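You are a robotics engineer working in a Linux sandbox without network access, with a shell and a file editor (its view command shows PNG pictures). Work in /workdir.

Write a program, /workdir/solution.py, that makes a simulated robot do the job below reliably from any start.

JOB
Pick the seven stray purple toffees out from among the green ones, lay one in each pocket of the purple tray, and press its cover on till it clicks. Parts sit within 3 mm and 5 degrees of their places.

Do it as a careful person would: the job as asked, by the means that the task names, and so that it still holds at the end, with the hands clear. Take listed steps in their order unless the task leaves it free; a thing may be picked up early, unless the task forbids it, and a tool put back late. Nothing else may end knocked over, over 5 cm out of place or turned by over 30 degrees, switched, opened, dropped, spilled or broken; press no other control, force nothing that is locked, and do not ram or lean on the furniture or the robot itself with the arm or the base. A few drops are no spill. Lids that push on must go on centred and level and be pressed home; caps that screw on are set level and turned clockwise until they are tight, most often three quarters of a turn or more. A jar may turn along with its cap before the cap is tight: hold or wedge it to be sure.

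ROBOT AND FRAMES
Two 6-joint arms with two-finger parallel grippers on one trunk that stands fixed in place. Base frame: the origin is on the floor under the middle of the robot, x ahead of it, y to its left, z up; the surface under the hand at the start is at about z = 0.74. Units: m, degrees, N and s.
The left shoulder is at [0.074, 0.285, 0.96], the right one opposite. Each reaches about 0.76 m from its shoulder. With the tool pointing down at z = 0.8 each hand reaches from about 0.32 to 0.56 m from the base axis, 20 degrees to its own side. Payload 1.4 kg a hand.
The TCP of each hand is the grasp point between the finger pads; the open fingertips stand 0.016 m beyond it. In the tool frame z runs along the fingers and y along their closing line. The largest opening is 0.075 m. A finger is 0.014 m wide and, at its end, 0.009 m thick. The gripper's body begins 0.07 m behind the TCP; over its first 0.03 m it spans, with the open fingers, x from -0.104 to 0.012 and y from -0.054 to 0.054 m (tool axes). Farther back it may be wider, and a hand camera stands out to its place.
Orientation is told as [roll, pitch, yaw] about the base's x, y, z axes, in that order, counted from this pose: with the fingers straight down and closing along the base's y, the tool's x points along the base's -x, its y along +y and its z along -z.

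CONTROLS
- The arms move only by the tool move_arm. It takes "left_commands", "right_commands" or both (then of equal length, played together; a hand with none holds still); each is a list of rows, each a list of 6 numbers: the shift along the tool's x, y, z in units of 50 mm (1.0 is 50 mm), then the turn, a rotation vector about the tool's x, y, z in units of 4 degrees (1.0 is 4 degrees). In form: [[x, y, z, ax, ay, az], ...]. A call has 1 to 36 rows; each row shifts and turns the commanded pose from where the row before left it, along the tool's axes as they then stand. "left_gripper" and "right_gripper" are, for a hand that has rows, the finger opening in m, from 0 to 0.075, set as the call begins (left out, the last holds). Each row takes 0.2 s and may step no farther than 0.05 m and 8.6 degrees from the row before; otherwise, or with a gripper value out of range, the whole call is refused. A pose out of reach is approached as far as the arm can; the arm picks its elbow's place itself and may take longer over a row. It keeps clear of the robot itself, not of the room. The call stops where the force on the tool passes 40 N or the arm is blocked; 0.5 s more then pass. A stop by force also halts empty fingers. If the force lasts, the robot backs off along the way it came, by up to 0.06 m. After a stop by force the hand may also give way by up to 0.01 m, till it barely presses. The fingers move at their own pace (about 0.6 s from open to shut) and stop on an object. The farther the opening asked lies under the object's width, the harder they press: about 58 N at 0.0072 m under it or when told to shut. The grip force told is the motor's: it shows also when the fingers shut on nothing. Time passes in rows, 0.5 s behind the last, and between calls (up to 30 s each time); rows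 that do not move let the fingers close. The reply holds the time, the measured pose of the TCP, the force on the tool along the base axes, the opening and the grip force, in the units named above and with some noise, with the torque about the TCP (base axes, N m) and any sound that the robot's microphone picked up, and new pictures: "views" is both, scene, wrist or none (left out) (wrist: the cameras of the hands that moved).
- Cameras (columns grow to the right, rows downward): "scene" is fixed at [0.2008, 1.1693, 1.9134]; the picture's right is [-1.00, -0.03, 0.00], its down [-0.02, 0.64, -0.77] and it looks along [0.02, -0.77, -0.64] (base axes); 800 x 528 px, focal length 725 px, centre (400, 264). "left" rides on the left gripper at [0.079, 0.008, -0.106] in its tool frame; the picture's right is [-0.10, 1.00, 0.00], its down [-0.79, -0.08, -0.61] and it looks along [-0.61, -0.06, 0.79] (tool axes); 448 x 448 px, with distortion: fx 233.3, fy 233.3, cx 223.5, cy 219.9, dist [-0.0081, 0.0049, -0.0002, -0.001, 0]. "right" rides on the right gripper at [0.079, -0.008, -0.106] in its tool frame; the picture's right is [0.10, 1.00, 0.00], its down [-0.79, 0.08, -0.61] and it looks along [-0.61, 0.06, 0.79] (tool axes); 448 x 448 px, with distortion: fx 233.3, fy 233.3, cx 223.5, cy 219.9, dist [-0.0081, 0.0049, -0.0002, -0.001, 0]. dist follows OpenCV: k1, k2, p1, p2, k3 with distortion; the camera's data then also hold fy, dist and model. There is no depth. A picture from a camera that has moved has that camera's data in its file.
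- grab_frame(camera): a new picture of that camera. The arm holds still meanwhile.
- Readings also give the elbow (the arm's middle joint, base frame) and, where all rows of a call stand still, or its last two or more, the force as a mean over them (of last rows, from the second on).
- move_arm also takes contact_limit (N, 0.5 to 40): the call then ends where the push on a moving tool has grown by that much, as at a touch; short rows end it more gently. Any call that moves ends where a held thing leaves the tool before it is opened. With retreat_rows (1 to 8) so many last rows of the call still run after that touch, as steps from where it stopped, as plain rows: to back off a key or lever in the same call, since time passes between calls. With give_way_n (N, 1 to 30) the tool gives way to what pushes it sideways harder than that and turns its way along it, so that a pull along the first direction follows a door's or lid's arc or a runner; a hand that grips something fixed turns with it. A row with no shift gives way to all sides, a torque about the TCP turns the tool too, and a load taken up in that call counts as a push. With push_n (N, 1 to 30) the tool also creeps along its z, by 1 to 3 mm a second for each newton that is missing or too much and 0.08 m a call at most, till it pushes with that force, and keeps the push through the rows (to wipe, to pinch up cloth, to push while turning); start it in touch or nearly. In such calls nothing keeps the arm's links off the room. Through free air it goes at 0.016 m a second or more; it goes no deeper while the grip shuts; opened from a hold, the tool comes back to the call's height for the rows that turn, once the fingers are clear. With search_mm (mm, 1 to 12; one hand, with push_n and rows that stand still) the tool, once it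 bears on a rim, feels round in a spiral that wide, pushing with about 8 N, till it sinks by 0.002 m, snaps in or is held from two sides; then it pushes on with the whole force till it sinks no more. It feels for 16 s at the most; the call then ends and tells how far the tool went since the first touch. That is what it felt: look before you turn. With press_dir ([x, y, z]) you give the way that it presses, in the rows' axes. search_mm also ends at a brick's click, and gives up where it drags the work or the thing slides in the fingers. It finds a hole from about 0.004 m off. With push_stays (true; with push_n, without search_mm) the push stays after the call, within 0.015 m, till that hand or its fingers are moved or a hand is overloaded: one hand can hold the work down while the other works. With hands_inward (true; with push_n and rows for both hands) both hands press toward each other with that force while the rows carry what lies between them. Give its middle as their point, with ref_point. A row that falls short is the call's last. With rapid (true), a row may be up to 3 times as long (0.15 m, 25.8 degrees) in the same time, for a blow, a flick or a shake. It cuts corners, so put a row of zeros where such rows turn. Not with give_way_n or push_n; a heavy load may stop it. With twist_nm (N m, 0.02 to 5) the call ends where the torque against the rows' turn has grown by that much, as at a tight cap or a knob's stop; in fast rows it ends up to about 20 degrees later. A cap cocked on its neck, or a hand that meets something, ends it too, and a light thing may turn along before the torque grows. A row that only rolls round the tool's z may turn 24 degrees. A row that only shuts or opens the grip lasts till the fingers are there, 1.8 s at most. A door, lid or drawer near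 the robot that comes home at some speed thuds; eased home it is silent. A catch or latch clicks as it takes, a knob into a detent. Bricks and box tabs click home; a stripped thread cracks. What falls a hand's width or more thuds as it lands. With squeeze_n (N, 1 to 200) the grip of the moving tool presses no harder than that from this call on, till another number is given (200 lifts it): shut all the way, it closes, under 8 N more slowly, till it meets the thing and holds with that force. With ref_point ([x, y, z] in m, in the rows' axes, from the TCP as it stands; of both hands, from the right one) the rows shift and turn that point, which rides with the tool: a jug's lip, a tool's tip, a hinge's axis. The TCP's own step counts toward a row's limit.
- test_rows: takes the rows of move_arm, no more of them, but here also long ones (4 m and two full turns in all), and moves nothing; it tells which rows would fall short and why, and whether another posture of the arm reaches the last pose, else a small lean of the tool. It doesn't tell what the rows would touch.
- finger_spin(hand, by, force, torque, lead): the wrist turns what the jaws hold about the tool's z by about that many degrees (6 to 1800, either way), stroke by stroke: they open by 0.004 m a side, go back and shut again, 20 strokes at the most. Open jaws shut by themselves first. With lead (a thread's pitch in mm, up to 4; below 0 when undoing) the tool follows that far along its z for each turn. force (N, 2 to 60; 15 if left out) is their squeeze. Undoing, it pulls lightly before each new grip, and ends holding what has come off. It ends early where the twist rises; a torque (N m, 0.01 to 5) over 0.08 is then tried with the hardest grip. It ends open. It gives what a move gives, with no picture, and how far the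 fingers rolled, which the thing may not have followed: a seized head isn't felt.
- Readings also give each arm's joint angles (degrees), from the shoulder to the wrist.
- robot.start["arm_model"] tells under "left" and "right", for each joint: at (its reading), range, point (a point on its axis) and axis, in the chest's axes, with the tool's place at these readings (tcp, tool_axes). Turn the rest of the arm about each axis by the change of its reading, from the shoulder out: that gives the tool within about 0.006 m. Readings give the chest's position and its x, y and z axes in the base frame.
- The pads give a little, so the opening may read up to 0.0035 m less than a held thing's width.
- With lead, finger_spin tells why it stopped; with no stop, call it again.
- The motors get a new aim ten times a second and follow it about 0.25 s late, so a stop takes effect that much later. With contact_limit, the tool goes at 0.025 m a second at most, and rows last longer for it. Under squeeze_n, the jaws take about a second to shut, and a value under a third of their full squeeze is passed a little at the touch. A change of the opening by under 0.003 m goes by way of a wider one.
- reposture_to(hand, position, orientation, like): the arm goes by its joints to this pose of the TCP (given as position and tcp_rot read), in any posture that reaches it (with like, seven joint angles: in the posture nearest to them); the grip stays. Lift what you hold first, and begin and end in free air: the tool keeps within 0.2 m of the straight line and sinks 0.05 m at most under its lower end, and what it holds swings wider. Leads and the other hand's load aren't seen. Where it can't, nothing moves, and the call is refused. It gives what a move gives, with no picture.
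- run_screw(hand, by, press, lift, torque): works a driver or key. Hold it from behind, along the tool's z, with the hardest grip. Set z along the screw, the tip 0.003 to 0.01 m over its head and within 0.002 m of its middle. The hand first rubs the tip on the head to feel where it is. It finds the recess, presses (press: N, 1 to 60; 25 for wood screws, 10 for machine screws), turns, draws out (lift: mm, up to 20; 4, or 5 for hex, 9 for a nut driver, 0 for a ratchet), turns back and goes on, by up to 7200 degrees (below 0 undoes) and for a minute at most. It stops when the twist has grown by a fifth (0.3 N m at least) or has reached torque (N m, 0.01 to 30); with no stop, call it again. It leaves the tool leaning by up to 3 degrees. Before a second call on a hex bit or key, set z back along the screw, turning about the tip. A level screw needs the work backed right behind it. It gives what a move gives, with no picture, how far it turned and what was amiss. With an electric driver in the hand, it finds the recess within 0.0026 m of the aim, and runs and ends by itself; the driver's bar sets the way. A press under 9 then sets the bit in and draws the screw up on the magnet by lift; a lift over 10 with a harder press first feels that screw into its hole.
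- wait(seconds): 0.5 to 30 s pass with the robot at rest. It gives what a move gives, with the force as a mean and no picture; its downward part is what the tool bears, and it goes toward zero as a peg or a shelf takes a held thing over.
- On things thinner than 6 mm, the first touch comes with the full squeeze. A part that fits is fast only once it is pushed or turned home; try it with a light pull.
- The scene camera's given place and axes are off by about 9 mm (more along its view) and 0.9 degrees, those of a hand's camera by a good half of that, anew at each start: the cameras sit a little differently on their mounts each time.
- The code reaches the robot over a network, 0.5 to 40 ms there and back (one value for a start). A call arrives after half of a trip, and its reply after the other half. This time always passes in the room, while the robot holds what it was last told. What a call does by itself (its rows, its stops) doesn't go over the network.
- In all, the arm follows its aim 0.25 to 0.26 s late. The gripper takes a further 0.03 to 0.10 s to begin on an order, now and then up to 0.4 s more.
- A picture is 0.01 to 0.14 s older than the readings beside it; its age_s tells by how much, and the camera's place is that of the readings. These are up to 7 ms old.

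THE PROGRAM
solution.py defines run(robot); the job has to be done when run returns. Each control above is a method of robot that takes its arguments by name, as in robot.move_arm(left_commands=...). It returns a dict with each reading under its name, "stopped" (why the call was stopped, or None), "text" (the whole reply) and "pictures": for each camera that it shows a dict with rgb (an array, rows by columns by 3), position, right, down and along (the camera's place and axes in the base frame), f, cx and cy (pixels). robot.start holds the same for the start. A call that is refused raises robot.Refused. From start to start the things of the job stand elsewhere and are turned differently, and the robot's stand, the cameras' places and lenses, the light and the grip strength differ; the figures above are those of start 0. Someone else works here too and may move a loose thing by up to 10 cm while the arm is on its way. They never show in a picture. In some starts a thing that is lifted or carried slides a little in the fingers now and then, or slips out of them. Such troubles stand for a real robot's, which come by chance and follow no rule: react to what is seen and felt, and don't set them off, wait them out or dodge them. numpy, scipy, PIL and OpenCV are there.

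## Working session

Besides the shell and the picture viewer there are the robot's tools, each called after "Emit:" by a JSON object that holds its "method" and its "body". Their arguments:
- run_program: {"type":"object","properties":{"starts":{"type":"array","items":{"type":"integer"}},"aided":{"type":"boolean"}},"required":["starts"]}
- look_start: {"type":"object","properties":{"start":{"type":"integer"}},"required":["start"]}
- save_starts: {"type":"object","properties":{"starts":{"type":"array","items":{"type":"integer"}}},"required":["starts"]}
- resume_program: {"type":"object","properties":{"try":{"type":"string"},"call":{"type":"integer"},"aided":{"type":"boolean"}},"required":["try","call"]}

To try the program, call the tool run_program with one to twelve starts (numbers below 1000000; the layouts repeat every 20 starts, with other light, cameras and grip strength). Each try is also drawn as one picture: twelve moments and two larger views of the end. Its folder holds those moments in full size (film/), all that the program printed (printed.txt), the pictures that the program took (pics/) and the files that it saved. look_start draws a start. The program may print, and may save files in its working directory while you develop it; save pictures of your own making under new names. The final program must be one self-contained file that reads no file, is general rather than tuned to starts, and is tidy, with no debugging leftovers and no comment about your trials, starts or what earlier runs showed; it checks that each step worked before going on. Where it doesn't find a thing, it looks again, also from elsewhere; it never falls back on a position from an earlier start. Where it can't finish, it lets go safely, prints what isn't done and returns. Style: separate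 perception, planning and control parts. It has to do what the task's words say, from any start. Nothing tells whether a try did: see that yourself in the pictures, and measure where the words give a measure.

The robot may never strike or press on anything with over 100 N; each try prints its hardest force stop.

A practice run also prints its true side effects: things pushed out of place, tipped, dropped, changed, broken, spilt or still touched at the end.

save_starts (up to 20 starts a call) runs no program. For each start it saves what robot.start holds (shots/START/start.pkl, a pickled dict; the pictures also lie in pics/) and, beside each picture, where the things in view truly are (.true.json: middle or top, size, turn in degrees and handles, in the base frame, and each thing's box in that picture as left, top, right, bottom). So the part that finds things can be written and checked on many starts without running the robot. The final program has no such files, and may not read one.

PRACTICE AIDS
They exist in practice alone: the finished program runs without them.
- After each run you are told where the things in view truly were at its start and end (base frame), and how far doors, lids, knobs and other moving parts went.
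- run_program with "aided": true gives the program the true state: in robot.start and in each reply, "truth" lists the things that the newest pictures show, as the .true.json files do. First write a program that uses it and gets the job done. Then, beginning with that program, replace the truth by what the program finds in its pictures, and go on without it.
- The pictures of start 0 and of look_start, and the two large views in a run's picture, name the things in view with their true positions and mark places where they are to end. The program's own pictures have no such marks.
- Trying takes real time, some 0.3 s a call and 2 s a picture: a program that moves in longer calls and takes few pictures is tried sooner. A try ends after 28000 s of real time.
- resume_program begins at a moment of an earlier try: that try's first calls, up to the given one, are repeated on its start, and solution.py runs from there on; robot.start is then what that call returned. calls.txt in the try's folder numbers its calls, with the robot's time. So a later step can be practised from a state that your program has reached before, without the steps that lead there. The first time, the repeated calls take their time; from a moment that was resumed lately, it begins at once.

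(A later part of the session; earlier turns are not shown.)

```bash
cd /workdir && sed -n 1,520p dev/p1.py
```

```text
"""Sort the purple toffees into the tasting tray and press its cover on.

The joint readings are degrees off and the hand cameras sit loosely, so every
fine step is steered by pictures: outlines of the parts are fitted to the hand
camera's image, and the camera is tied to the tool by finding the fingertips.
The right hand fills and closes the tray; the left hand brings within its reach
the toffees that lie too far away.

Lengths are in metres and angles in radians. Poses are 4 x 4 matrices.
"""
from collections import namedtuple
from dataclasses import dataclass
from functools import cached_property, partial
from itertools import product

import cv2
import numpy as np
from scipy.ndimage import map_coordinates
from scipy.spatial.transform import Rotation

MM = 1e-3
DEG = np.pi / 180

# The parts. A toffee's frame is at its middle, those of the others lie under theirs.
TABLE_Z = 0.74
TOFFEE_HALF = np.array([15.5, 30, 8]) * MM
BIN_HALF, BIN_WALL = np.array([160, 135]) * MM, 4 * MM
LYING_Z = TABLE_Z + BIN_WALL + TOFFEE_HALF[2]
BIN_RIM_PROFILE = np.array([(-135, -27), (35, 50)]) * MM    # height over y: the front is lower
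TRAY_HALF = np.array([101, 85]) * MM
DECK_HALF = np.array([94.2, 78.3]) * MM
FLANGE_H, POCKET_FLOOR_H, DECK_H = 4.7 * MM, 6.2 * MM, 14 * MM
POCKET_HALF = np.array([17.7, 32.3]) * MM
LINER_INSET = 1.15 * MM
POCKETS = np.array([(44.2 * (i - 1.5), -36.1) for i in range(4)]
                   + [(44.2 * (i - 1), 36.1) for i in range(3)]) * MM
COVER_HALF = np.array([98, 82, 14.4]) * MM
HANDLE_HALF = np.array([7.6, 24.3, 10.7]) * MM
HANDLE_H = 2 * COVER_HALF[2] + HANDLE_HALF[2]
COVER_HOME_H = 6 * MM

# The robot. The plate that carries the arms overhangs the table's near edge.
FINGERS_DOWN = np.diag([-1.0, 1.0, -1.0])
FULL_OPENING = 75 * MM
FINGER_REACH, FINGER_HALF_WIDTH = 14 * MM, 7 * MM
FINGER_STEPS = ((-7, 7, 9, 14), (-34, 7, 14, 4), (-42, 7, 22, -13))    # in mm: from x, to x, thickness, end z
SEEN_TIP = np.array([7.5, 1.7, 12.7]) * MM
PLATE_X, PLATE_Z = 0.165, 0.865
STAND_Z = 0.875     # the top of the display that stands to the left of the bin


# ------------------------------------------------------------------ geometry

def rotation(vector):
    return Rotation.from_rotvec(vector).as_matrix()


def rotvec(matrix):
    return Rotation.from_matrix(matrix).as_rotvec()


def pose(rot=np.eye(3), pos=(0, 0, 0)):
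    frame = np.eye(4)
    frame[:3, :3], frame[:3, 3] = rot, pos
    return frame


def flat_pose(x, y, z, yaw):
    return pose(rotation([0, 0, yaw]), (x, y, z))


def inverse(frame):
    return pose(frame[:3, :3].T, -frame[:3, :3].T @ frame[:3, 3])


def transform(frame, points):
    return np.asarray(points) @ frame[:3, :3].T + frame[:3, 3]


def small_move(six):
    return pose(rotation(six[3:]), six[:3])


def shifted(frame, x=0.0, y=0.0, z=0.0):
    return pose(frame[:3, :3], frame[:3, 3] + (x, y, z))


def gap(frame, goal):
    """Shift and turn, along the base axes, that take frame to goal."""
    return np.r_[goal[:3, 3] - frame[:3, 3], rotvec(goal[:3, :3] @ frame[:3, :3].T)]


def moved(frame, six):
    return pose(rotation(six[3:]) @ frame[:3, :3], frame[:3, 3] + six[:3])


def apart(frame, other):
    """The level distance between two poses."""
    return np.linalg.norm(frame[:2, 3] - other[:2, 3])


def yaw_of(frame):
    return np.arctan2(frame[1, 0], frame[0, 0])


def flattened(frame):
    return flat_pose(*frame[:3, 3], np.arctan2(-frame[0, 1], frame[1, 1]))


def both_ways(frame):
    """A symmetric part's pose and the same turned by half a turn."""
    return [frame, frame @ flat_pose(0, 0, 0, np.pi)]


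def wrap(angle, period=2 * np.pi):
    return (angle + period / 2) % period - period / 2


def orthonormal(matrix):
    u, _, vt = np.linalg.svd(matrix)
    return u @ vt


def tool_pose(pos, yaw, lean=0.0):
    """Fingers down; a positive lean points them away from the hand's camera."""
    return pose(rotation([0, 0, yaw]) @ rotation([0, -lean, 0]) @ FINGERS_DOWN, pos)


def with_z(points, z=0.0):
    return np.concatenate([points, np.broadcast_to(z, points.shape[:-1])[..., None]], axis=-1)


def underside(half):
    """The lower corners of a box."""
    return np.array(list(product((-1, 1), (-1, 1), (-1,)))) * half


SIDES = np.array([(1.0, 0), (-1, 0), (0, 1), (0, -1)])


def rectangle_points(half, step, inset):
    """Points along the sides of a rectangle, with their outward normals."""
    points, normals = [], []
    for normal in SIDES:
        along = np.array([-normal[1], normal[0]])
        reach = np.abs(along) @ half - inset
        spots = np.linspace(-reach, reach, int(2 * reach / step) + 1)[:, None]
        points.append(normal * half + spots * along)
        normals.append(normal + 0 * spots)
    return np.vstack(points), np.vstack(normals)


def box_silhouette(half, height, eye, step):
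    """Points on the edges that bound a box as seen from eye, with their normals and directions."""
    centre = np.array([0, 0, height])
    points, normals, directions = [], [], []
    for axis, along in enumerate(np.eye(3)):
        spots = np.arange(step / 2 - half[axis], half[axis] - step / 4, step)[:, None]
        for one, other in product((-1, 1), repeat=2):
            faces = np.array([one * np.roll(along, 1), other * np.roll(along, 2)])
            if np.ptp(np.sign(faces @ (eye - centre) - np.abs(faces) @ half)) > 0:
                points.append(centre + faces.sum(0) * half + spots * along)
                normals.append(faces.sum(0) + 0 * spots)
                directions.append(along + 0 * spots)
    return np.vstack(points), np.vstack(normals), np.vstack(directions)


def beyond(frame, half, points):
    """How far the points lie outside a rectangle; negative inside it."""
    return (np.abs(transform(inverse(frame), points)[..., :2]) - half).max(-1)


SEATS = [flat_pose(x, y, POCKET_FLOOR_H + TOFFEE_HALF[2], 0) for x, y in POCKETS]    # toffees in the tray's frame


def robust_fit(residuals, spreads, scale, start=None, rounds=3):
    """Gauss-Newton with a Cauchy loss and a zero-mean prior of the given spreads."""
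    information = np.diag(np.asarray(spreads) ** -2.0)
    x = np.zeros(len(spreads)) if start is None else start
    for _ in range(rounds):
        r = residuals(x)
        jac = np.array([residuals(x + step) - r for step in 1e-6 * np.eye(len(x))]).T / 1e-6
        weight = 1 / (1 + (r / scale) ** 2) / max(scale, 0.6) ** 2
        hessian = jac.T @ (jac * weight[:, None]) + information
        x = x - np.linalg.solve(hessian, jac.T @ (weight * r) + information @ x)
    return x


# ---------------------------------------------------------------- perception

WIDE, NARROW = (9, 6, 4, 2.5), (4, 3, 2.5)    # search radii for edges, in pixels

Fit = namedtuple("Fit", "pose hits")


def sample(image, pixels):
    return map_coordinates(image, [pixels[..., 1], pixels[..., 0]], order=1, cval=np.nan)


class View:
    """A white-balanced picture, scaled so that the table has a brightness of about 1."""

    def __init__(self, picture):
        self.focal = np.array([picture["f"], picture.get("fy", picture["f"])])
        self.centre = np.array([picture["cx"], picture["cy"]])
        self.dist = np.array(picture.get("dist", np.zeros(5)), float)
        axes = np.array([picture["right"], picture["down"], picture["along"]]).T
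        self.pose = pose(orthonormal(axes), picture["position"])
        rgb = np.asarray(picture["rgb"], np.float32)
        pixels = rgb[::3, ::3].reshape(-1, 3)
        grey = pixels[np.ptp(pixels, axis=1) <= max(0.25, np.percentile(
            np.ptp(pixels, axis=1) / (pixels.mean(1) + 1), 20)) * (pixels.mean(1) + 1)]
        light = grey[grey.mean(1) >= 0.6 * np.percentile(grey.mean(1), 90)]
        self.rgb = rgb / np.maximum(np.median(light, axis=0), 1)
        self.red, self.green, self.blue = self.rgb.transpose(2, 0, 1)
        self.soft = cv2.GaussianBlur(self.rgb, (0, 0), 0.8)
        self.purple = (self.soft[..., 2] - self.soft[..., 1]) / (self.soft.mean(2) + 0.1)

    @cached_property
    def wall(self):
        """From 0 to 1: how much bluer than their surroundings the pixels are, as the bin's clear walls make them."""
        tint = self.soft[..., 1:].min(2) - self.soft[..., 0]
        plain = ((tint > -0.1) & (self.soft[..., 1] > 0.45)).astype(np.float32)
        around = cv2.GaussianBlur(tint * plain, (0, 0), 30) / (cv2.GaussianBlur(plain, (0, 0), 30) + 1e-3)
        return np.clip((tint - around * np.minimum(self.soft[..., 1] / 0.7, 1) - 0.004) / 0.035, 0, 1) * (self.soft[..., 1] > 0.3)

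    def project(self, points):
        depth = np.maximum(points[..., 2], 1e-3)
        x, y = points[..., 0] / depth, points[..., 1] / depth
        k1, k2, p1, p2, k3 = self.dist
        r2 = np.minimum(x * x + y * y, 4)
        gain = 1 + r2 * (k1 + r2 * (k2 + r2 * k3))
        bent = np.stack([x * gain + 2 * p1 * x * y + p2 * (r2 + 2 * x * x),
                         y * gain + p1 * (r2 + 2 * y * y) + 2 * p2 * x * y], -1)
        return bent * self.focal + self.centre

    def edges(self, image, frame, points, normals, radius, along=None):
        """The strongest rise in brightness near each model point, along its normal."""
        along = np.cross([0, 0, 1.0], normals) if along is None else along
        at = self.project(transform(frame, points))
        tangent = self.project(transform(frame, points + MM * along)) - at
        tangent /= np.linalg.norm(tangent, axis=1)[:, None] + 1e-9
        normal = np.c_[-tangent[:, 1], tangent[:, 0]]
        outward = self.project(transform(frame, points + MM * normals)) - at
        normal *= np.sign((normal * outward).sum(1))[:, None]
        steps = np.arange(-radius - 1, radius + 1.01, 0.25)
        line = at[:, None] + steps[None, :, None] * normal[:, None]
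        profile = sum(sample(image, line + k * tangent[:, None]) for k in (-0.7, 0, 0.7)) / 3
        rise, steps = np.nan_to_num(profile[:, 8:] - profile[:, :-8]), steps[4:-4]
        peak = rise.max(1)
        near_peak = np.abs(steps - steps[rise.argmax(1)][:, None]) < 2
        weight = np.clip(rise - peak[:, None] / 2, 0, None) * near_peak
        offset = (weight * steps).sum(1) / (weight.sum(1) + 1e-9)
        peak = peak * np.isfinite(profile).all(1) * (np.abs(offset) < radius - 0.5)
        return at + offset[:, None] * normal, normal, peak


class Matches:
    """Model points paired with the picture's edges."""

    def __init__(self, *parts):
        points, pixels, normals, self.good = map(np.concatenate, zip(*parts))
        self.points, self.pixels, self.normals = points[self.good], pixels[self.good], normals[self.good]

    def errors(self, view, frame):
        return ((view.project(transform(frame, self.points)) - self.pixels) * self.normals).sum(1)

    def hits(self, view, frame, within=1.2):
        """For every model point, whether an edge was found right at it."""
        hit = self.good.copy()
        hit[self.good] = np.abs(self.errors(view, frame)) < within
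        return hit


TRAY_BORDER, TRAY_BORDER_OUT = rectangle_points(TRAY_HALF, 5 * MM, 12 * MM)
POCKET_RIM, POCKET_RIM_OUT = rectangle_points(POCKET_HALF, 5 * MM, 5 * MM)
TRAY_RIMS, TRAY_RIMS_OUT = (POCKETS[:, None] + POCKET_RIM).reshape(-1, 2), np.tile(POCKET_RIM_OUT, (len(POCKETS), 1))
DECK = np.array([spot for spot in with_z(np.array(list(product(range(-90, 91, 5), range(-75, 76, 5)))) * MM, DECK_H)
                 if (np.abs(spot[:2] - POCKETS) - POCKET_HALF).max(1).min() > 2.5 * MM])


def match_tray(view, frame, radius):
    """The tray's border, then its pockets; which edge shows depends on where the camera is."""
    eye = inverse(frame)[:3, 3]
    away = TRAY_BORDER_OUT
    flange, deck, eye_at = np.abs(away) @ TRAY_HALF, np.abs(away) @ DECK_HALF, away @ eye[:2]
    side_shows = eye_at > flange
    deck_hides = ~side_shows & ((deck - eye_at) / (eye[2] - DECK_H) > (flange - eye_at) / (eye[2] - FLANGE_H))
    border = with_z(TRAY_BORDER + away * np.where(deck_hides, deck - flange, 0)[:, None],
                    np.where(side_shows, 0, np.where(deck_hides, DECK_H, FLANGE_H)))
    rim, out = TRAY_RIMS, TRAY_RIMS_OUT
    slope = ((eye[:2] - rim) * out).sum(1) / (eye[2] - DECK_H)
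    liner_shows = slope * (DECK_H - POCKET_FLOOR_H) < LINER_INSET
    rim = with_z(rim - out * (LINER_INSET * liner_shows)[:, None], np.where(liner_shows, POCKET_FLOOR_H, DECK_H))
    points = np.vstack([border, rim])
    pixels, normals, rise = view.edges(view.green, frame, points, with_z(np.vstack([away, -out])), radius)
    inside, outside = pixels - 2.5 * normals, pixels + 2.5 * normals
    good = ((rise > 0.1) & (sample(view.purple, inside) > 0.2) & (sample(view.purple, outside) < 0.15)
            & (sample(view.green, outside) > 0.4))
    return Matches((points, pixels, normals, good))


def whole_tray_shows(view, fit):
    """Whether the tray's border pins it down both ways."""
    sides = [fit.hits[:len(TRAY_BORDER)][TRAY_BORDER_OUT @ out > 0.5].mean() for out in SIDES]
    return min(max(sides[:2]), max(sides[2:])) > 0.25 and fit.hits.sum() >= 50


def part_of_tray_shows(view, fit):
    """Whether some of the tray's edges pin it down both ways, and its deck is where they put it."""
    deck = view.project(transform(fit.pose, DECK))
    purple = sample(view.purple, deck)
    white = (sample(view.green, deck) > 0.6) & (purple < 0.08)
    each_way = fit.hits @ np.abs(np.vstack([TRAY_BORDER_OUT, TRAY_RIMS_OUT]))
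    return each_way.sum() >= 30 and each_way.min() >= 6 and white.sum() < 0.2 * (purple > 0.2).sum()


BIN_BORDER, BIN_BORDER_OUT = rectangle_points(BIN_HALF, 8 * MM, 15 * MM)
OFF_THE_WALL = with_z(np.vstack([BIN_BORDER_OUT, -BIN_BORDER_OUT]))


def bin_outlines(eye):
    """Where the tint of the bin's clear walls ends on the outside, then on the inside: at the rim or at the foot."""
    from_inside = eye[..., :2] @ BIN_BORDER_OUT.T < np.abs(BIN_BORDER_OUT) @ BIN_HALF
    rim = np.interp(BIN_BORDER[:, 1], *BIN_RIM_PROFILE)
    heights = np.concatenate([np.where(from_inside, rim, 0), np.where(from_inside, BIN_WALL, rim)], axis=-1)
    return with_z(np.vstack([BIN_BORDER, BIN_BORDER - BIN_WALL * BIN_BORDER_OUT])) + heights[..., None] * (0, 0, 1)


def match_bin(view, frame, radius):
    points = bin_outlines(inverse(frame)[:3, 3])
    pixels, normals, rise = view.edges(-view.wall, frame, points, OFF_THE_WALL, radius)
    inside, outside = sample(view.wall, pixels - 2.5 * normals), sample(view.wall, pixels + 2.5 * normals)
    return Matches((points, pixels, normals, (rise > 0.15) & (inside - outside > 0.25) & (outside < 0.4)))


def toffee_outline():
    """Points on the two crimps: halfway up each tooth, and along the crimps' sides."""
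    ends = [(x, s * 28.25, 0, 0, s, 0) for s in (-1, 1) for x in np.arange(-13.95, 14, 3.1)]
    sides = [(s * 15.4, e * y, 0, s, 0, 0) for e in (-1, 1) for s in (-1, 1) for y in (21, 23, 25, 27)]
    table = np.array(ends + sides, float)
    return table[:, :3] * MM, table[:, 3:]


TOFFEE_EDGE, TOFFEE_EDGE_OUT = toffee_outline()


def match_toffee(view, frame, radius):
    pixels, normals, rise = view.edges(view.blue, frame, TOFFEE_EDGE, TOFFEE_EDGE_OUT, radius)
    inside, outside = pixels - 2.5 * normals, pixels + 2.5 * normals
    dark, light = sample(view.soft[..., 2], inside), sample(view.soft[..., 2], outside)
    crimp = sample(view.purple, inside) > np.where(sample(view.soft[..., 1], inside) < 0.15, -0.02, 0.1)
    good = (rise > 0.07) & (dark < 0.5) & (light > 1.4 * dark) & crimp
    return Matches((TOFFEE_EDGE, pixels, normals, good))


def handle_edges(view, frame, radius):
    points, out, along = box_silhouette(HANDLE_HALF, HANDLE_H, inverse(frame)[:3, 3], 2 * MM)
    pixels, normals, rise = view.edges(view.green, frame, points, out, radius, along)
    inside, outside = sample(view.purple, pixels - 2.5 * normals), sample(view.purple, pixels + 2.5 * normals)
    return points, pixels, normals, (rise > 0.06) & (inside > 0.25) & (outside < 0.7 * inside)


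def shell_edges(view, frame, radius):
    points, out, along = box_silhouette(COVER_HALF, COVER_HALF[2], inverse(frame)[:3, 3], 5 * MM)
    pixels, normals, rise = view.edges(view.red, frame, points, out, radius, along)
    inside = pixels - 2.5 * normals
    return points, pixels, normals, (rise > 0.03) & (sample(view.green, inside) > 0.45) & (sample(view.purple, inside) < 0.15)


def match_handle(view, frame, radius):
    return Matches(handle_edges(view, frame, radius))


def match_cover(view, frame, radius):
    return Matches(handle_edges(view, frame, radius), shell_edges(view, frame, radius))


def find_fingertips(view, mount, opening):
    """The camera's pose on the tool from where the fingertips show, or None if they are unclear."""
    tips = np.array([SEEN_TIP * (1, side, 1) + (0, side * opening / 2, 0) for side in (-1, 1)])
    zoom, found = 8, []
    for column, row in view.project(transform(inverse(mount), tips)).astype(int):
        patch = cv2.resize(view.green[row - 35:row + 55, column - 35:column + 35], None,
                           fx=zoom, fy=zoom, interpolation=cv2.INTER_CUBIC)
        dark, light = np.percentile(patch, 6), np.median(patch[:20 * zoom])
        count, labels = cv2.connectedComponents((patch < (dark + light) / 2).astype(np.uint8))
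        rows, columns = np.nonzero(labels == np.bincount(labels[-1], minlength=count + 1)[1:].argmax() + 1)
        if light < 1.8 * dark or len(rows) == 0 or rows.min() == 0:
            return None
        point = columns[rows < rows.min() + 1.5 * zoom]
        if np.ptp(point) > 9 * zoom:
            return None
        found.append((column - 35.5 + (point.mean() + 0.5) / zoom, row - 35.5 + rows.min() / zoom))

    def errors(x):
        return (view.project(transform(inverse(moved(mount, x)), tips)) - found).ravel() * 4

    x = robust_fit(errors, [30 * MM] * 3 + [1.5 * DEG] * 3, 2.0, rounds=25)
    plausible = np.abs(x[:3]).max() < 16 * MM and np.abs(x[3:]).max() < 2 * DEG
    return moved(mount, x) if plausible else None


class Eye:
    """A hand's camera, and what it tells about the hand's true tilt and height.

    The reading's error is kept as two tilts, in and across the arm's own vertical
    plane, and a height. It is learnt from things that are known to lie flat.
    """

    def __init__(self, mount):
        self.mount, self.calibrated = mount, False
        self.error = np.zeros(3)
        self.view = self.reading = self.bearing = self.levelled_at = None

    def take(self, picture, reading, bearing):
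        self.view, self.reading, self.bearing = View(picture), reading, bearing

    def offset(self, bearing, change=0.0):
        tilt_out, tilt_round, height = self.error + change
        return np.r_[0, 0, height, rotation([0, 0, bearing]) @ (tilt_out, tilt_round, 0)]

    def camera(self, change=0.0):
        return moved(self.reading, self.offset(self.bearing, change)) @ self.mount

    def look_up(self, image, points):
        return sample(image, self.view.project(transform(inverse(self.camera()), points)))

    def seen_at_height(self, frame, z):
        """The flat pose at height z that lies on the same line of sight."""
        camera = self.camera()[:3, 3]
        ray = frame[:3, 3] - camera
        return flat_pose(*(camera + ray * (z - camera[2]) / ray[2]), yaw_of(frame))

    def from_above(self, image, centre, reach, z, cell):
        """A square map of the image laid on the plane at height z, with each cell's place."""
        span = np.arange(-round(reach / cell), round(reach / cell) + 1) * cell
        places = np.dstack(np.meshgrid(centre[0] + span, centre[1] + span))
        return self.look_up(image, with_z(places, z)).astype(np.float32), places

    def doubt(self):
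        """Grows from 0 to 1 with the way that the hand has come since its error was learnt."""
        if self.levelled_at is None:
            return 3.0
        way = gap(self.levelled_at, self.reading)
        return min(1.0, np.linalg.norm(way[:3]) / 0.06 + np.linalg.norm(way[3:]) / (20 * DEG))

    def level(self, things, believable, doubt):
        """Fit things (match, pose) that lie flat, and the hand's error with them; None if it isn't believable."""
        tilt, slack = (0.15 + doubt) * DEG, (2 + 8 * min(doubt, 1)) * MM
        spreads = np.r_[tilt, tilt, slack / 2, np.tile([slack, slack, slack / 0.15], len(things))]

        def placed(x):
            return [moved(frame, np.r_[dx, dy, 0, 0, 0, turn])
                    for (_, frame), (dx, dy, turn) in zip(things, x[3:].reshape(-1, 3))]

        def seen(x):
            to_camera = inverse(self.camera(x[:3]))
            return [to_camera @ frame for frame in placed(x)]

        def errors(x):
            return np.concatenate([m.errors(self.view, frame) for m, frame in zip(matches, seen(x))])

        x = np.zeros(len(spreads))
        for radius in WIDE if doubt > 0.4 else NARROW:
            matches = [match(self.view, frame, radius) for (match, _), frame in zip(things, seen(x))]
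            x = robust_fit(errors, spreads, radius / 5, x)
        fit = Fit(seen(x)[0], matches[0].hits(self.view, seen(x)[0]))
        dbg('level', things[0][0].__name__, len(things), placed(x)[0][:3, 3] / MM, yaw_of(placed(x)[0]) / DEG, fit.hits.sum(), len(fit.hits), (self.error + x[:3]) / [DEG, DEG, MM], believable(self.view, fit))
        if not believable(self.view, fit):
            return None
        self.error, self.levelled_at = self.error + x[:3], self.reading
        return placed(x)[0]

    def fit(self, match, frame, spreads, radii):
        """Fit one thing in all six ways; spreads are along and about its own axes."""
        start = inverse(self.camera()) @ frame
        x = np.zeros(6)
        for radius in radii:
            matches = match(self.view, start @ small_move(x), radius)
            x = robust_fit(lambda x: matches.errors(self.view, start @ small_move(x)), spreads, radius / 5, x)
        return Fit(frame @ small_move(x), matches.hits(self.view, start @ small_move(x)))

    def hits(self, match, frame, within):
        seen = inverse(self.camera()) @ frame
        return match(self.view, seen, within + 2).hits(self.view, seen, within)


def template_search(top, places, template, reach, yaws):
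    """Best score and yaw at every cell for a template given as a function of its own x and y."""
    cell = places[0, 1, 0] - places[0, 0, 0]
    span = np.arange(-round(reach / cell), round(reach / cell) + 1) * cell
    x, y = np.meshgrid(span, span)
    scores = []
    for yaw in yaws:
        kernel = template(x * np.cos(yaw) + y * np.sin(yaw), y * np.cos(yaw) - x * np.sin(yaw))
        kernel = (kernel / kernel[kernel > 0].sum()).astype(np.float32)
        scores.append(cv2.filter2D(np.nan_to_num(top), -1, kernel, borderType=cv2.BORDER_CONSTANT))
    return np.max(scores, axis=0), np.asarray(yaws)[np.argmax(scores, axis=0)]


def peaks(score, yaw, places, z, least, room):
    """Poses at the best scores, no two within room (half sizes) of each other."""
    found = []
    while score.max() > least and len(found) < 12:
        best = np.unravel_index(score.argmax(), score.shape)
        found.append(flat_pose(*places[best], z, yaw[best]))
        local = transform(inverse(found[-1]), with_z(places, z))
        score = np.where((np.abs(local[..., :2]) < room).all(2), 0, score)
    return found


def tray_template(x, y):
    plastic = (np.abs(x) < TRAY_HALF[0]) & (np.abs(y) < TRAY_HALF[1])
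    weight = np.where(plastic, 1.0, -1.0 * ((np.abs(x) < TRAY_HALF[0] + 0.02) & (np.abs(y) < TRAY_HALF[1] + 0.02)))
    for px, py in POCKETS:
        weight[(np.abs(x - px) < POCKET_HALF[0]) & (np.abs(y - py) < POCKET_HALF[1])] = -0.7
    return weight
```

```bash
cd /workdir && sed -n 520,780p dev/p1.py
```

```text
def toffee_template(x, y):
    x, y = np.abs(x) / MM, np.abs(y) / MM
    return np.select([(x < 15) & (y < 18), (x < 15) & (y < 29), (x < 21) & (y < 35)], [0.15, 1.0, -0.6], 0.0)


def handle_template(x, y):
    x, y = np.abs(x) / MM, np.abs(y) / MM
    return np.select([(x < 8) & (y < 25), (x < 18) & (y < 40), (x < 30) & (y < 52)], [1.0, 0.0, -0.3], 0.0)


def plastic_colour(view):
    return np.clip(view.purple / 0.3, 0, 1) * np.clip((view.soft[..., 2] - 0.35) / 0.25, 0, 1)


def crimp_colour(view):
    return np.clip((view.purple - 0.08) / 0.17, 0, 1) * np.clip((0.6 - view.soft[..., 2]) / 0.25, 0, 1)


def find_tray(eye, centre, reach):
    top, places = eye.from_above(plastic_colour(eye.view), centre, reach + 0.14, TABLE_Z + 0.012, 3 * MM)
    score, yaw = template_search(top, places, tray_template, 0.16, np.arange(0, 360, 4) * DEG)
    for guess in peaks(score, yaw, places, TABLE_Z, 0.25, TRAY_HALF)[:1]:
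        return follow_tray(eye, guess)
    return None


def follow_tray(eye, tray, close=False):
    """The tray's pose near where it was, or None. Close up, only a part of it has to show."""
    if close:
        return eye.level([(match_tray, tray)], part_of_tray_shows, eye.doubt())
    return eye.level([(match_tray, tray)], whole_tray_shows, max(eye.doubt(), 1))


def search_bin(eye, guess, reach, turn, step, expected):
    """The pose on a grid round the guess at which the bin's outlines best divide tinted from clear."""
    span = np.linspace(-reach, reach, 2 * round(reach / step) + 1)
    shifts = np.array(list(product(span, span, (0,)))) @ guess[:3, :3].T
    outlines = bin_outlines(transform(inverse(guess), eye.camera()[:3, 3] - shifts))
    pairs = (outlines + np.array([-0.6, 0.6])[:, None, None, None] * step * OFF_THE_WALL)[:, :, ::2]
    surprise = np.minimum(np.linalg.norm(guess[:3, 3] + shifts - expected[:3, 3], axis=1) / (15 * MM), 4)
    found = []
    for yaw in np.linspace(-turn, turn, 2 * round(turn * 0.2 / step) + 1):
        turned = guess @ flat_pose(0, 0, 0, yaw)
        inside, outside = eye.look_up(eye.view.wall, transform(turned, pairs) + shifts[:, None])
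        score = np.nansum(inside - outside, axis=1) - surprise
        found.append((score.max(), shifted(turned, *shifts[score.argmax()])))
    dbg('bin score', max(f[0] for f in found))
    return max(found, key=lambda scored: scored[0])[1]


def some_wall_shows(view, fit):
    return fit.hits.sum() >= 18


def three_walls_show(view, fit):
    hits = fit.hits.reshape(2, -1).sum(0)
    return hits.sum() >= 36 and sum(hits[BIN_BORDER_OUT @ out > 0.5].sum() >= 6 for out in SIDES) >= 3


def find_bin(eye, expected, reach, turn, believable=some_wall_shows):
    """The bin's pose near the expected one, or None. The eye is levelled on it and on the toffees that lie in it."""
    guess = expected
    for step, test in ((10 * MM, lambda view, fit: fit.hits.any()), (4 * MM, believable)):
        guess = search_bin(eye, guess, reach, turn, step, expected)
        things = [(match_bin, guess)]
        for toffee in find_toffees(eye, guess[:3, 3], 0.19):
            if toffee[2, 3] < LYING_Z + 2.5 * step and beyond(guess, BIN_HALF, toffee[:3, 3]) < 0:
                things.append((match_toffee, eye.seen_at_height(toffee, LYING_Z)))
        guess, reach, turn = eye.level(things, test, max(eye.doubt(), 1)), 56 * MM, 2.4 * DEG
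        if guess is None:
            break
    return guess


def fit_toffee(eye, guess):
    return eye.fit(match_toffee, flattened(guess), np.array([10 * MM, 10 * MM, 6 * MM, 0.7 * DEG, 0.7 * DEG, 8 * DEG]), WIDE)


def find_toffees(eye, centre, reach, z=LYING_Z):
    """The purple toffees that show clearly within reach of centre."""
    top, places = eye.from_above(crimp_colour(eye.view), centre, reach + 0.04, z, 2 * MM)
    score, yaw = template_search(top, places, toffee_template, 0.042, np.arange(0, 180, 6) * DEG)
    score[np.linalg.norm(places - centre[:2], axis=2) > reach] = 0
    guesses = peaks(score, yaw, places, z, 0.45, (0.027, 0.05))
    fits = [fit_toffee(eye, guess) for guess in guesses]
    dbg('toffees', [((f.pose[:3, 3] / MM).round().astype(int).tolist(), round(float(f.hits.mean()), 2)) for f in fits])
    return [fit.pose for fit in fits if fit.hits.mean() > 0.55]


def follow_toffee(eye, toffee):
    """The toffee's pose near where it was, or None."""
    fit = fit_toffee(eye, toffee)
    dbg('toffee', fit.pose[:3, 3] / MM, yaw_of(fit.pose) / DEG, fit.hits.mean())
    if fit.hits.mean() > 0.6:
        return fit.pose
    for found in find_toffees(eye, toffee[:3, 3], 15 * MM, toffee[2, 3]):
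        return max(both_ways(found), key=lambda way: way[:3, 0] @ toffee[:3, 0])
    return None


def toffee_top():
    x, y = np.meshgrid(np.arange(-11, 12.0), np.arange(-17, 18.0))
    return np.dstack([x, y, 8 * np.sqrt((1 - (x / 18) ** 2) * (1 - (y / 23) ** 2))]) * MM


TOFFEE_TOP = toffee_top()


def wrapper_print(eye, toffee):
    """The print on a toffee's top, freed of the lighting, as a unit vector."""
    pixels = eye.view.project(transform(inverse(eye.camera()) @ toffee, TOFFEE_TOP)).astype(np.float32)
    shade = np.log(cv2.remap(eye.view.soft, pixels, None, cv2.INTER_LINEAR) + 0.03)
    hue = shade - shade.mean(2, keepdims=True)
    parts = hue - hue.mean((0, 1)), shade - cv2.GaussianBlur(shade, (0, 0), 3)
    return np.concatenate([part.ravel() / (np.linalg.norm(part) + 1e-6) for part in parts]) / np.sqrt(2)


class Wrapper:
    """The print that all the toffees bear, as the mean of clear views of it."""

    def __init__(self):
        self.sum = np.zeros(2 * TOFFEE_TOP.size)

    def learn(self, eye, toffee):
        if eye.hits(match_toffee, toffee, 1.2).mean() > 0.8:
            self.sum += max((wrapper_print(eye, way) for way in both_ways(toffee)), key=self.sum.dot)

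    def likeness(self, eye, toffee):
        return max(wrapper_print(eye, way) @ self.sum for way in both_ways(toffee)) / (np.linalg.norm(self.sum) + 1e-9)


def climb(score, starts, steps):
    """The best of the starts, improved by ever smaller steps."""
    best = np.array(max(starts, key=score), float)
    for share in (1, 1, 0.5, 0.5, 0.25):
        best = max(best + share * np.array(steps) * list(product((0, -1, 1), repeat=len(best))), key=score)
    return best


def follow_held_toffee(eye, toffee, first_print):
    """The pose of a toffee in the fingers, which may have slid or swivelled in them; None if it is lost."""
    def slid(along, up, swivel):
        return toffee @ small_move(np.array([0, along * MM, up * MM, swivel * DEG, 0, 0]))

    def likeness(slide):
        return wrapper_print(eye, slid(*slide)) @ first_print

    as_before = likeness((0, 0, 0))
    dbg('held', as_before, likeness((-1, 0, 0)), likeness((1, 0, 0)))
    if as_before > max(0.7, likeness((-1, 0, 0)), likeness((1, 0, 0))):
        return toffee
    best = climb(likeness, product(np.arange(-21, 22, 1.5), (0, -6, -12), range(-45, 46, 15)), (1, 1.5, 5))
    dbg('slipped', best, likeness(best))
    if likeness(best) < max(0.6, as_before + 0.03):
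        return toffee if as_before > 0.6 else None
    fit = eye.fit(match_toffee, slid(*best), np.array([0.3 * MM, 2 * MM, 2 * MM, 5 * DEG, 0.3 * DEG, 0.3 * DEG]), NARROW)
    both_ends = min(fit.hits[TOFFEE_EDGE_OUT[:, 1] == end].mean() for end in (-1, 1)) >= 0.6
    dbg('refit', gap(np.eye(4), inverse(toffee) @ fit.pose) / ([MM] * 3 + [DEG] * 3), fit.hits.mean(), both_ends)
    return fit.pose if both_ends else slid(*best)


def follow_seated_toffee(eye, toffee, wrapper):
    """The pose of a toffee that lies in a pocket, near where it was, by its print or else by its crimps; or None."""
    def lying(x, y, turn):
        return toffee @ flat_pose(x * MM, y * MM, 0, turn * DEG)

    def likeness(offset):
        return wrapper.likeness(eye, lying(*offset))

    best = climb(likeness, product(np.arange(-6, 7, 1.5), np.arange(-12, 13, 1.5), (0,)), (1, 1, 3))
    dbg('seated', best, likeness(best))
    if likeness(best) > 0.62:
        return lying(*best)
    fit = eye.fit(match_toffee, toffee, np.array([2 * MM, 4 * MM, 0.1 * MM, 0.1 * DEG, 0.1 * DEG, 3 * DEG]), WIDE)
    return flattened(fit.pose) if fit.hits.mean() > 0.55 else None


def is_bare(eye, pocket):
    floor = transform(pocket, np.array(list(product((-9, 0, 9), range(-22, 23, 4), (-8,)))) * MM)
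    return np.mean((eye.look_up(eye.view.green, floor) > 0.45) & (eye.look_up(eye.view.purple, floor) < 0.1)) > 0.95


def fit_cover(eye, guess, radii=WIDE):
    return eye.fit(match_cover, guess, np.array([8 * MM, 8 * MM, 5 * MM, 2 * DEG, 2 * DEG, 5 * DEG]), radii)


def follow_cover(eye, cover):
    """The cover's pose near where it was, or None."""
    cover = eye.fit(match_handle, cover, np.array([10 * MM, 10 * MM, 2 * MM, 0.3 * DEG, 0.3 * DEG, 6 * DEG]), WIDE).pose
    fit = fit_cover(eye, cover)
    dbg('cover', fit.pose[:3, 3] / MM, rotvec(fit.pose[:3, :3] @ flattened(fit.pose)[:3, :3].T)[:2] / DEG, yaw_of(fit.pose) / DEG, fit.hits.mean())
    return fit.pose if fit.hits.mean() > 0.45 else None


def follow_held_cover(eye, cover):
    """The pose of the cover in the fingers, which may have slid or swivelled in them; None if it is lost."""
    hits = eye.hits(match_cover, cover, 1.2).mean()
    starts = [cover @ pose(pos=(0, 0, HANDLE_H)) @ small_move(np.array([0, 0, -drop * MM, swivel * DEG, 0, 0]))
              @ pose(pos=(0, 0, -HANDLE_H)) for drop, swivel in product((0, 6), (0, -6, 6))]
    best = max((fit_cover(eye, start) for start in starts[:1 if hits > 0.6 else None]), key=lambda fit: fit.hits.sum())
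    dbg('cover held', hits, gap(np.eye(4), inverse(cover) @ best.pose) / ([MM] * 3 + [DEG] * 3), best.hits.mean())
    if best.hits.mean() < hits + 0.12:
        return cover if hits > 0.3 else None
    return best.pose if best.hits.mean() > 0.4 else None


def find_cover(eye, centre, reach):
    top, places = eye.from_above(plastic_colour(eye.view), centre, reach + 0.06, TABLE_Z + HANDLE_H, 2 * MM)
    score, yaw = template_search(top, places, handle_template, 0.06, np.arange(0, 180, 6) * DEG)
    for guess in peaks(score, yaw, places, TABLE_Z, 0.5, (0.03, 0.04))[:4]:
        cover = follow_cover(eye, guess)
        if cover is not None:
            return cover
    return None


class Surroundings:
    """What is in the fingers' way round a place: toffees, whatever can't be seen, the bin's walls and the tray."""

    CELL, TOFFEE_TOP_Z = 1 * MM, LYING_Z + TOFFEE_HALF[2] + 1 * MM

    def __init__(self, eye, bin_pose, tray, centre, reach, toffee=None):
        blue, places = eye.from_above(eye.view.soft[..., 2], centre, reach, LYING_Z, self.CELL)
        taken = ~(blue > 0.6 * np.nanpercentile(blue, 70))
        if toffee is not None:
            camera = eye.camera()[:3, 3]
            at_its_height = camera + (with_z(places, LYING_Z) - camera) * (toffee[2, 3] - camera[2]) / (LYING_Z - camera[2])
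            taken &= beyond(toffee, TOFFEE_HALF[:2], at_its_height) > 2.5 * MM
        taken = cv2.morphologyEx(taken.astype(np.uint8), cv2.MORPH_OPEN, np.ones((3, 3), np.uint8))
        taken = cv2.morphologyEx(taken, cv2.MORPH_CLOSE, np.ones((5, 5), np.uint8))
        self.distance = self.CELL * (cv2.distanceTransform(1 - taken, cv2.DIST_L2, 3)
                                     - cv2.distanceTransform(taken, cv2.DIST_L2, 3))
        self.corner, self.bin, self.tray, self.toffee = places[0, 0], bin_pose, tray, toffee
        self.in_bin = beyond(bin_pose, BIN_HALF, centre) < 0
        dbg_map(self, blue, taken)

    def from_toffees(self, points):
        level = np.nan_to_num(sample(self.distance, (points[..., :2] - self.corner) / self.CELL), nan=-0.02)
        up = (points[..., 2] - self.TOFFEE_TOP_Z) / TOFFEE_HALF[2] + 1
        rounding = TOFFEE_HALF[0] * (1 - np.sqrt(1 - np.clip(up, 0, 1) ** 2))
        return np.maximum(level + rounding, points[..., 2] - self.TOFFEE_TOP_Z).min(-1)

    def from_walls(self, points):
        outside = beyond(self.bin, BIN_HALF, points)
        rim = TABLE_Z + np.interp(transform(inverse(self.bin), points)[..., 1], *BIN_RIM_PROFILE)
        wall = np.maximum(-outside - BIN_WALL if self.in_bin else outside, points[..., 2] - rim)
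        tray = np.maximum(beyond(self.tray, TRAY_HALF, points), points[..., 2] - TABLE_Z - DECK_H)
        return np.minimum(wall, tray).min(-1)

    def clears_stand(self, points):
        left_of_bin = transform(inverse(self.bin), points)[:, 0] < -BIN_HALF[0] - 25 * MM
        return not np.any(left_of_bin & (points[:, 2] < STAND_Z))

    def room(self, points):
        """The least distance from the points to anything; negative inside it."""
        return np.minimum(self.from_toffees(points), self.from_walls(points))
```

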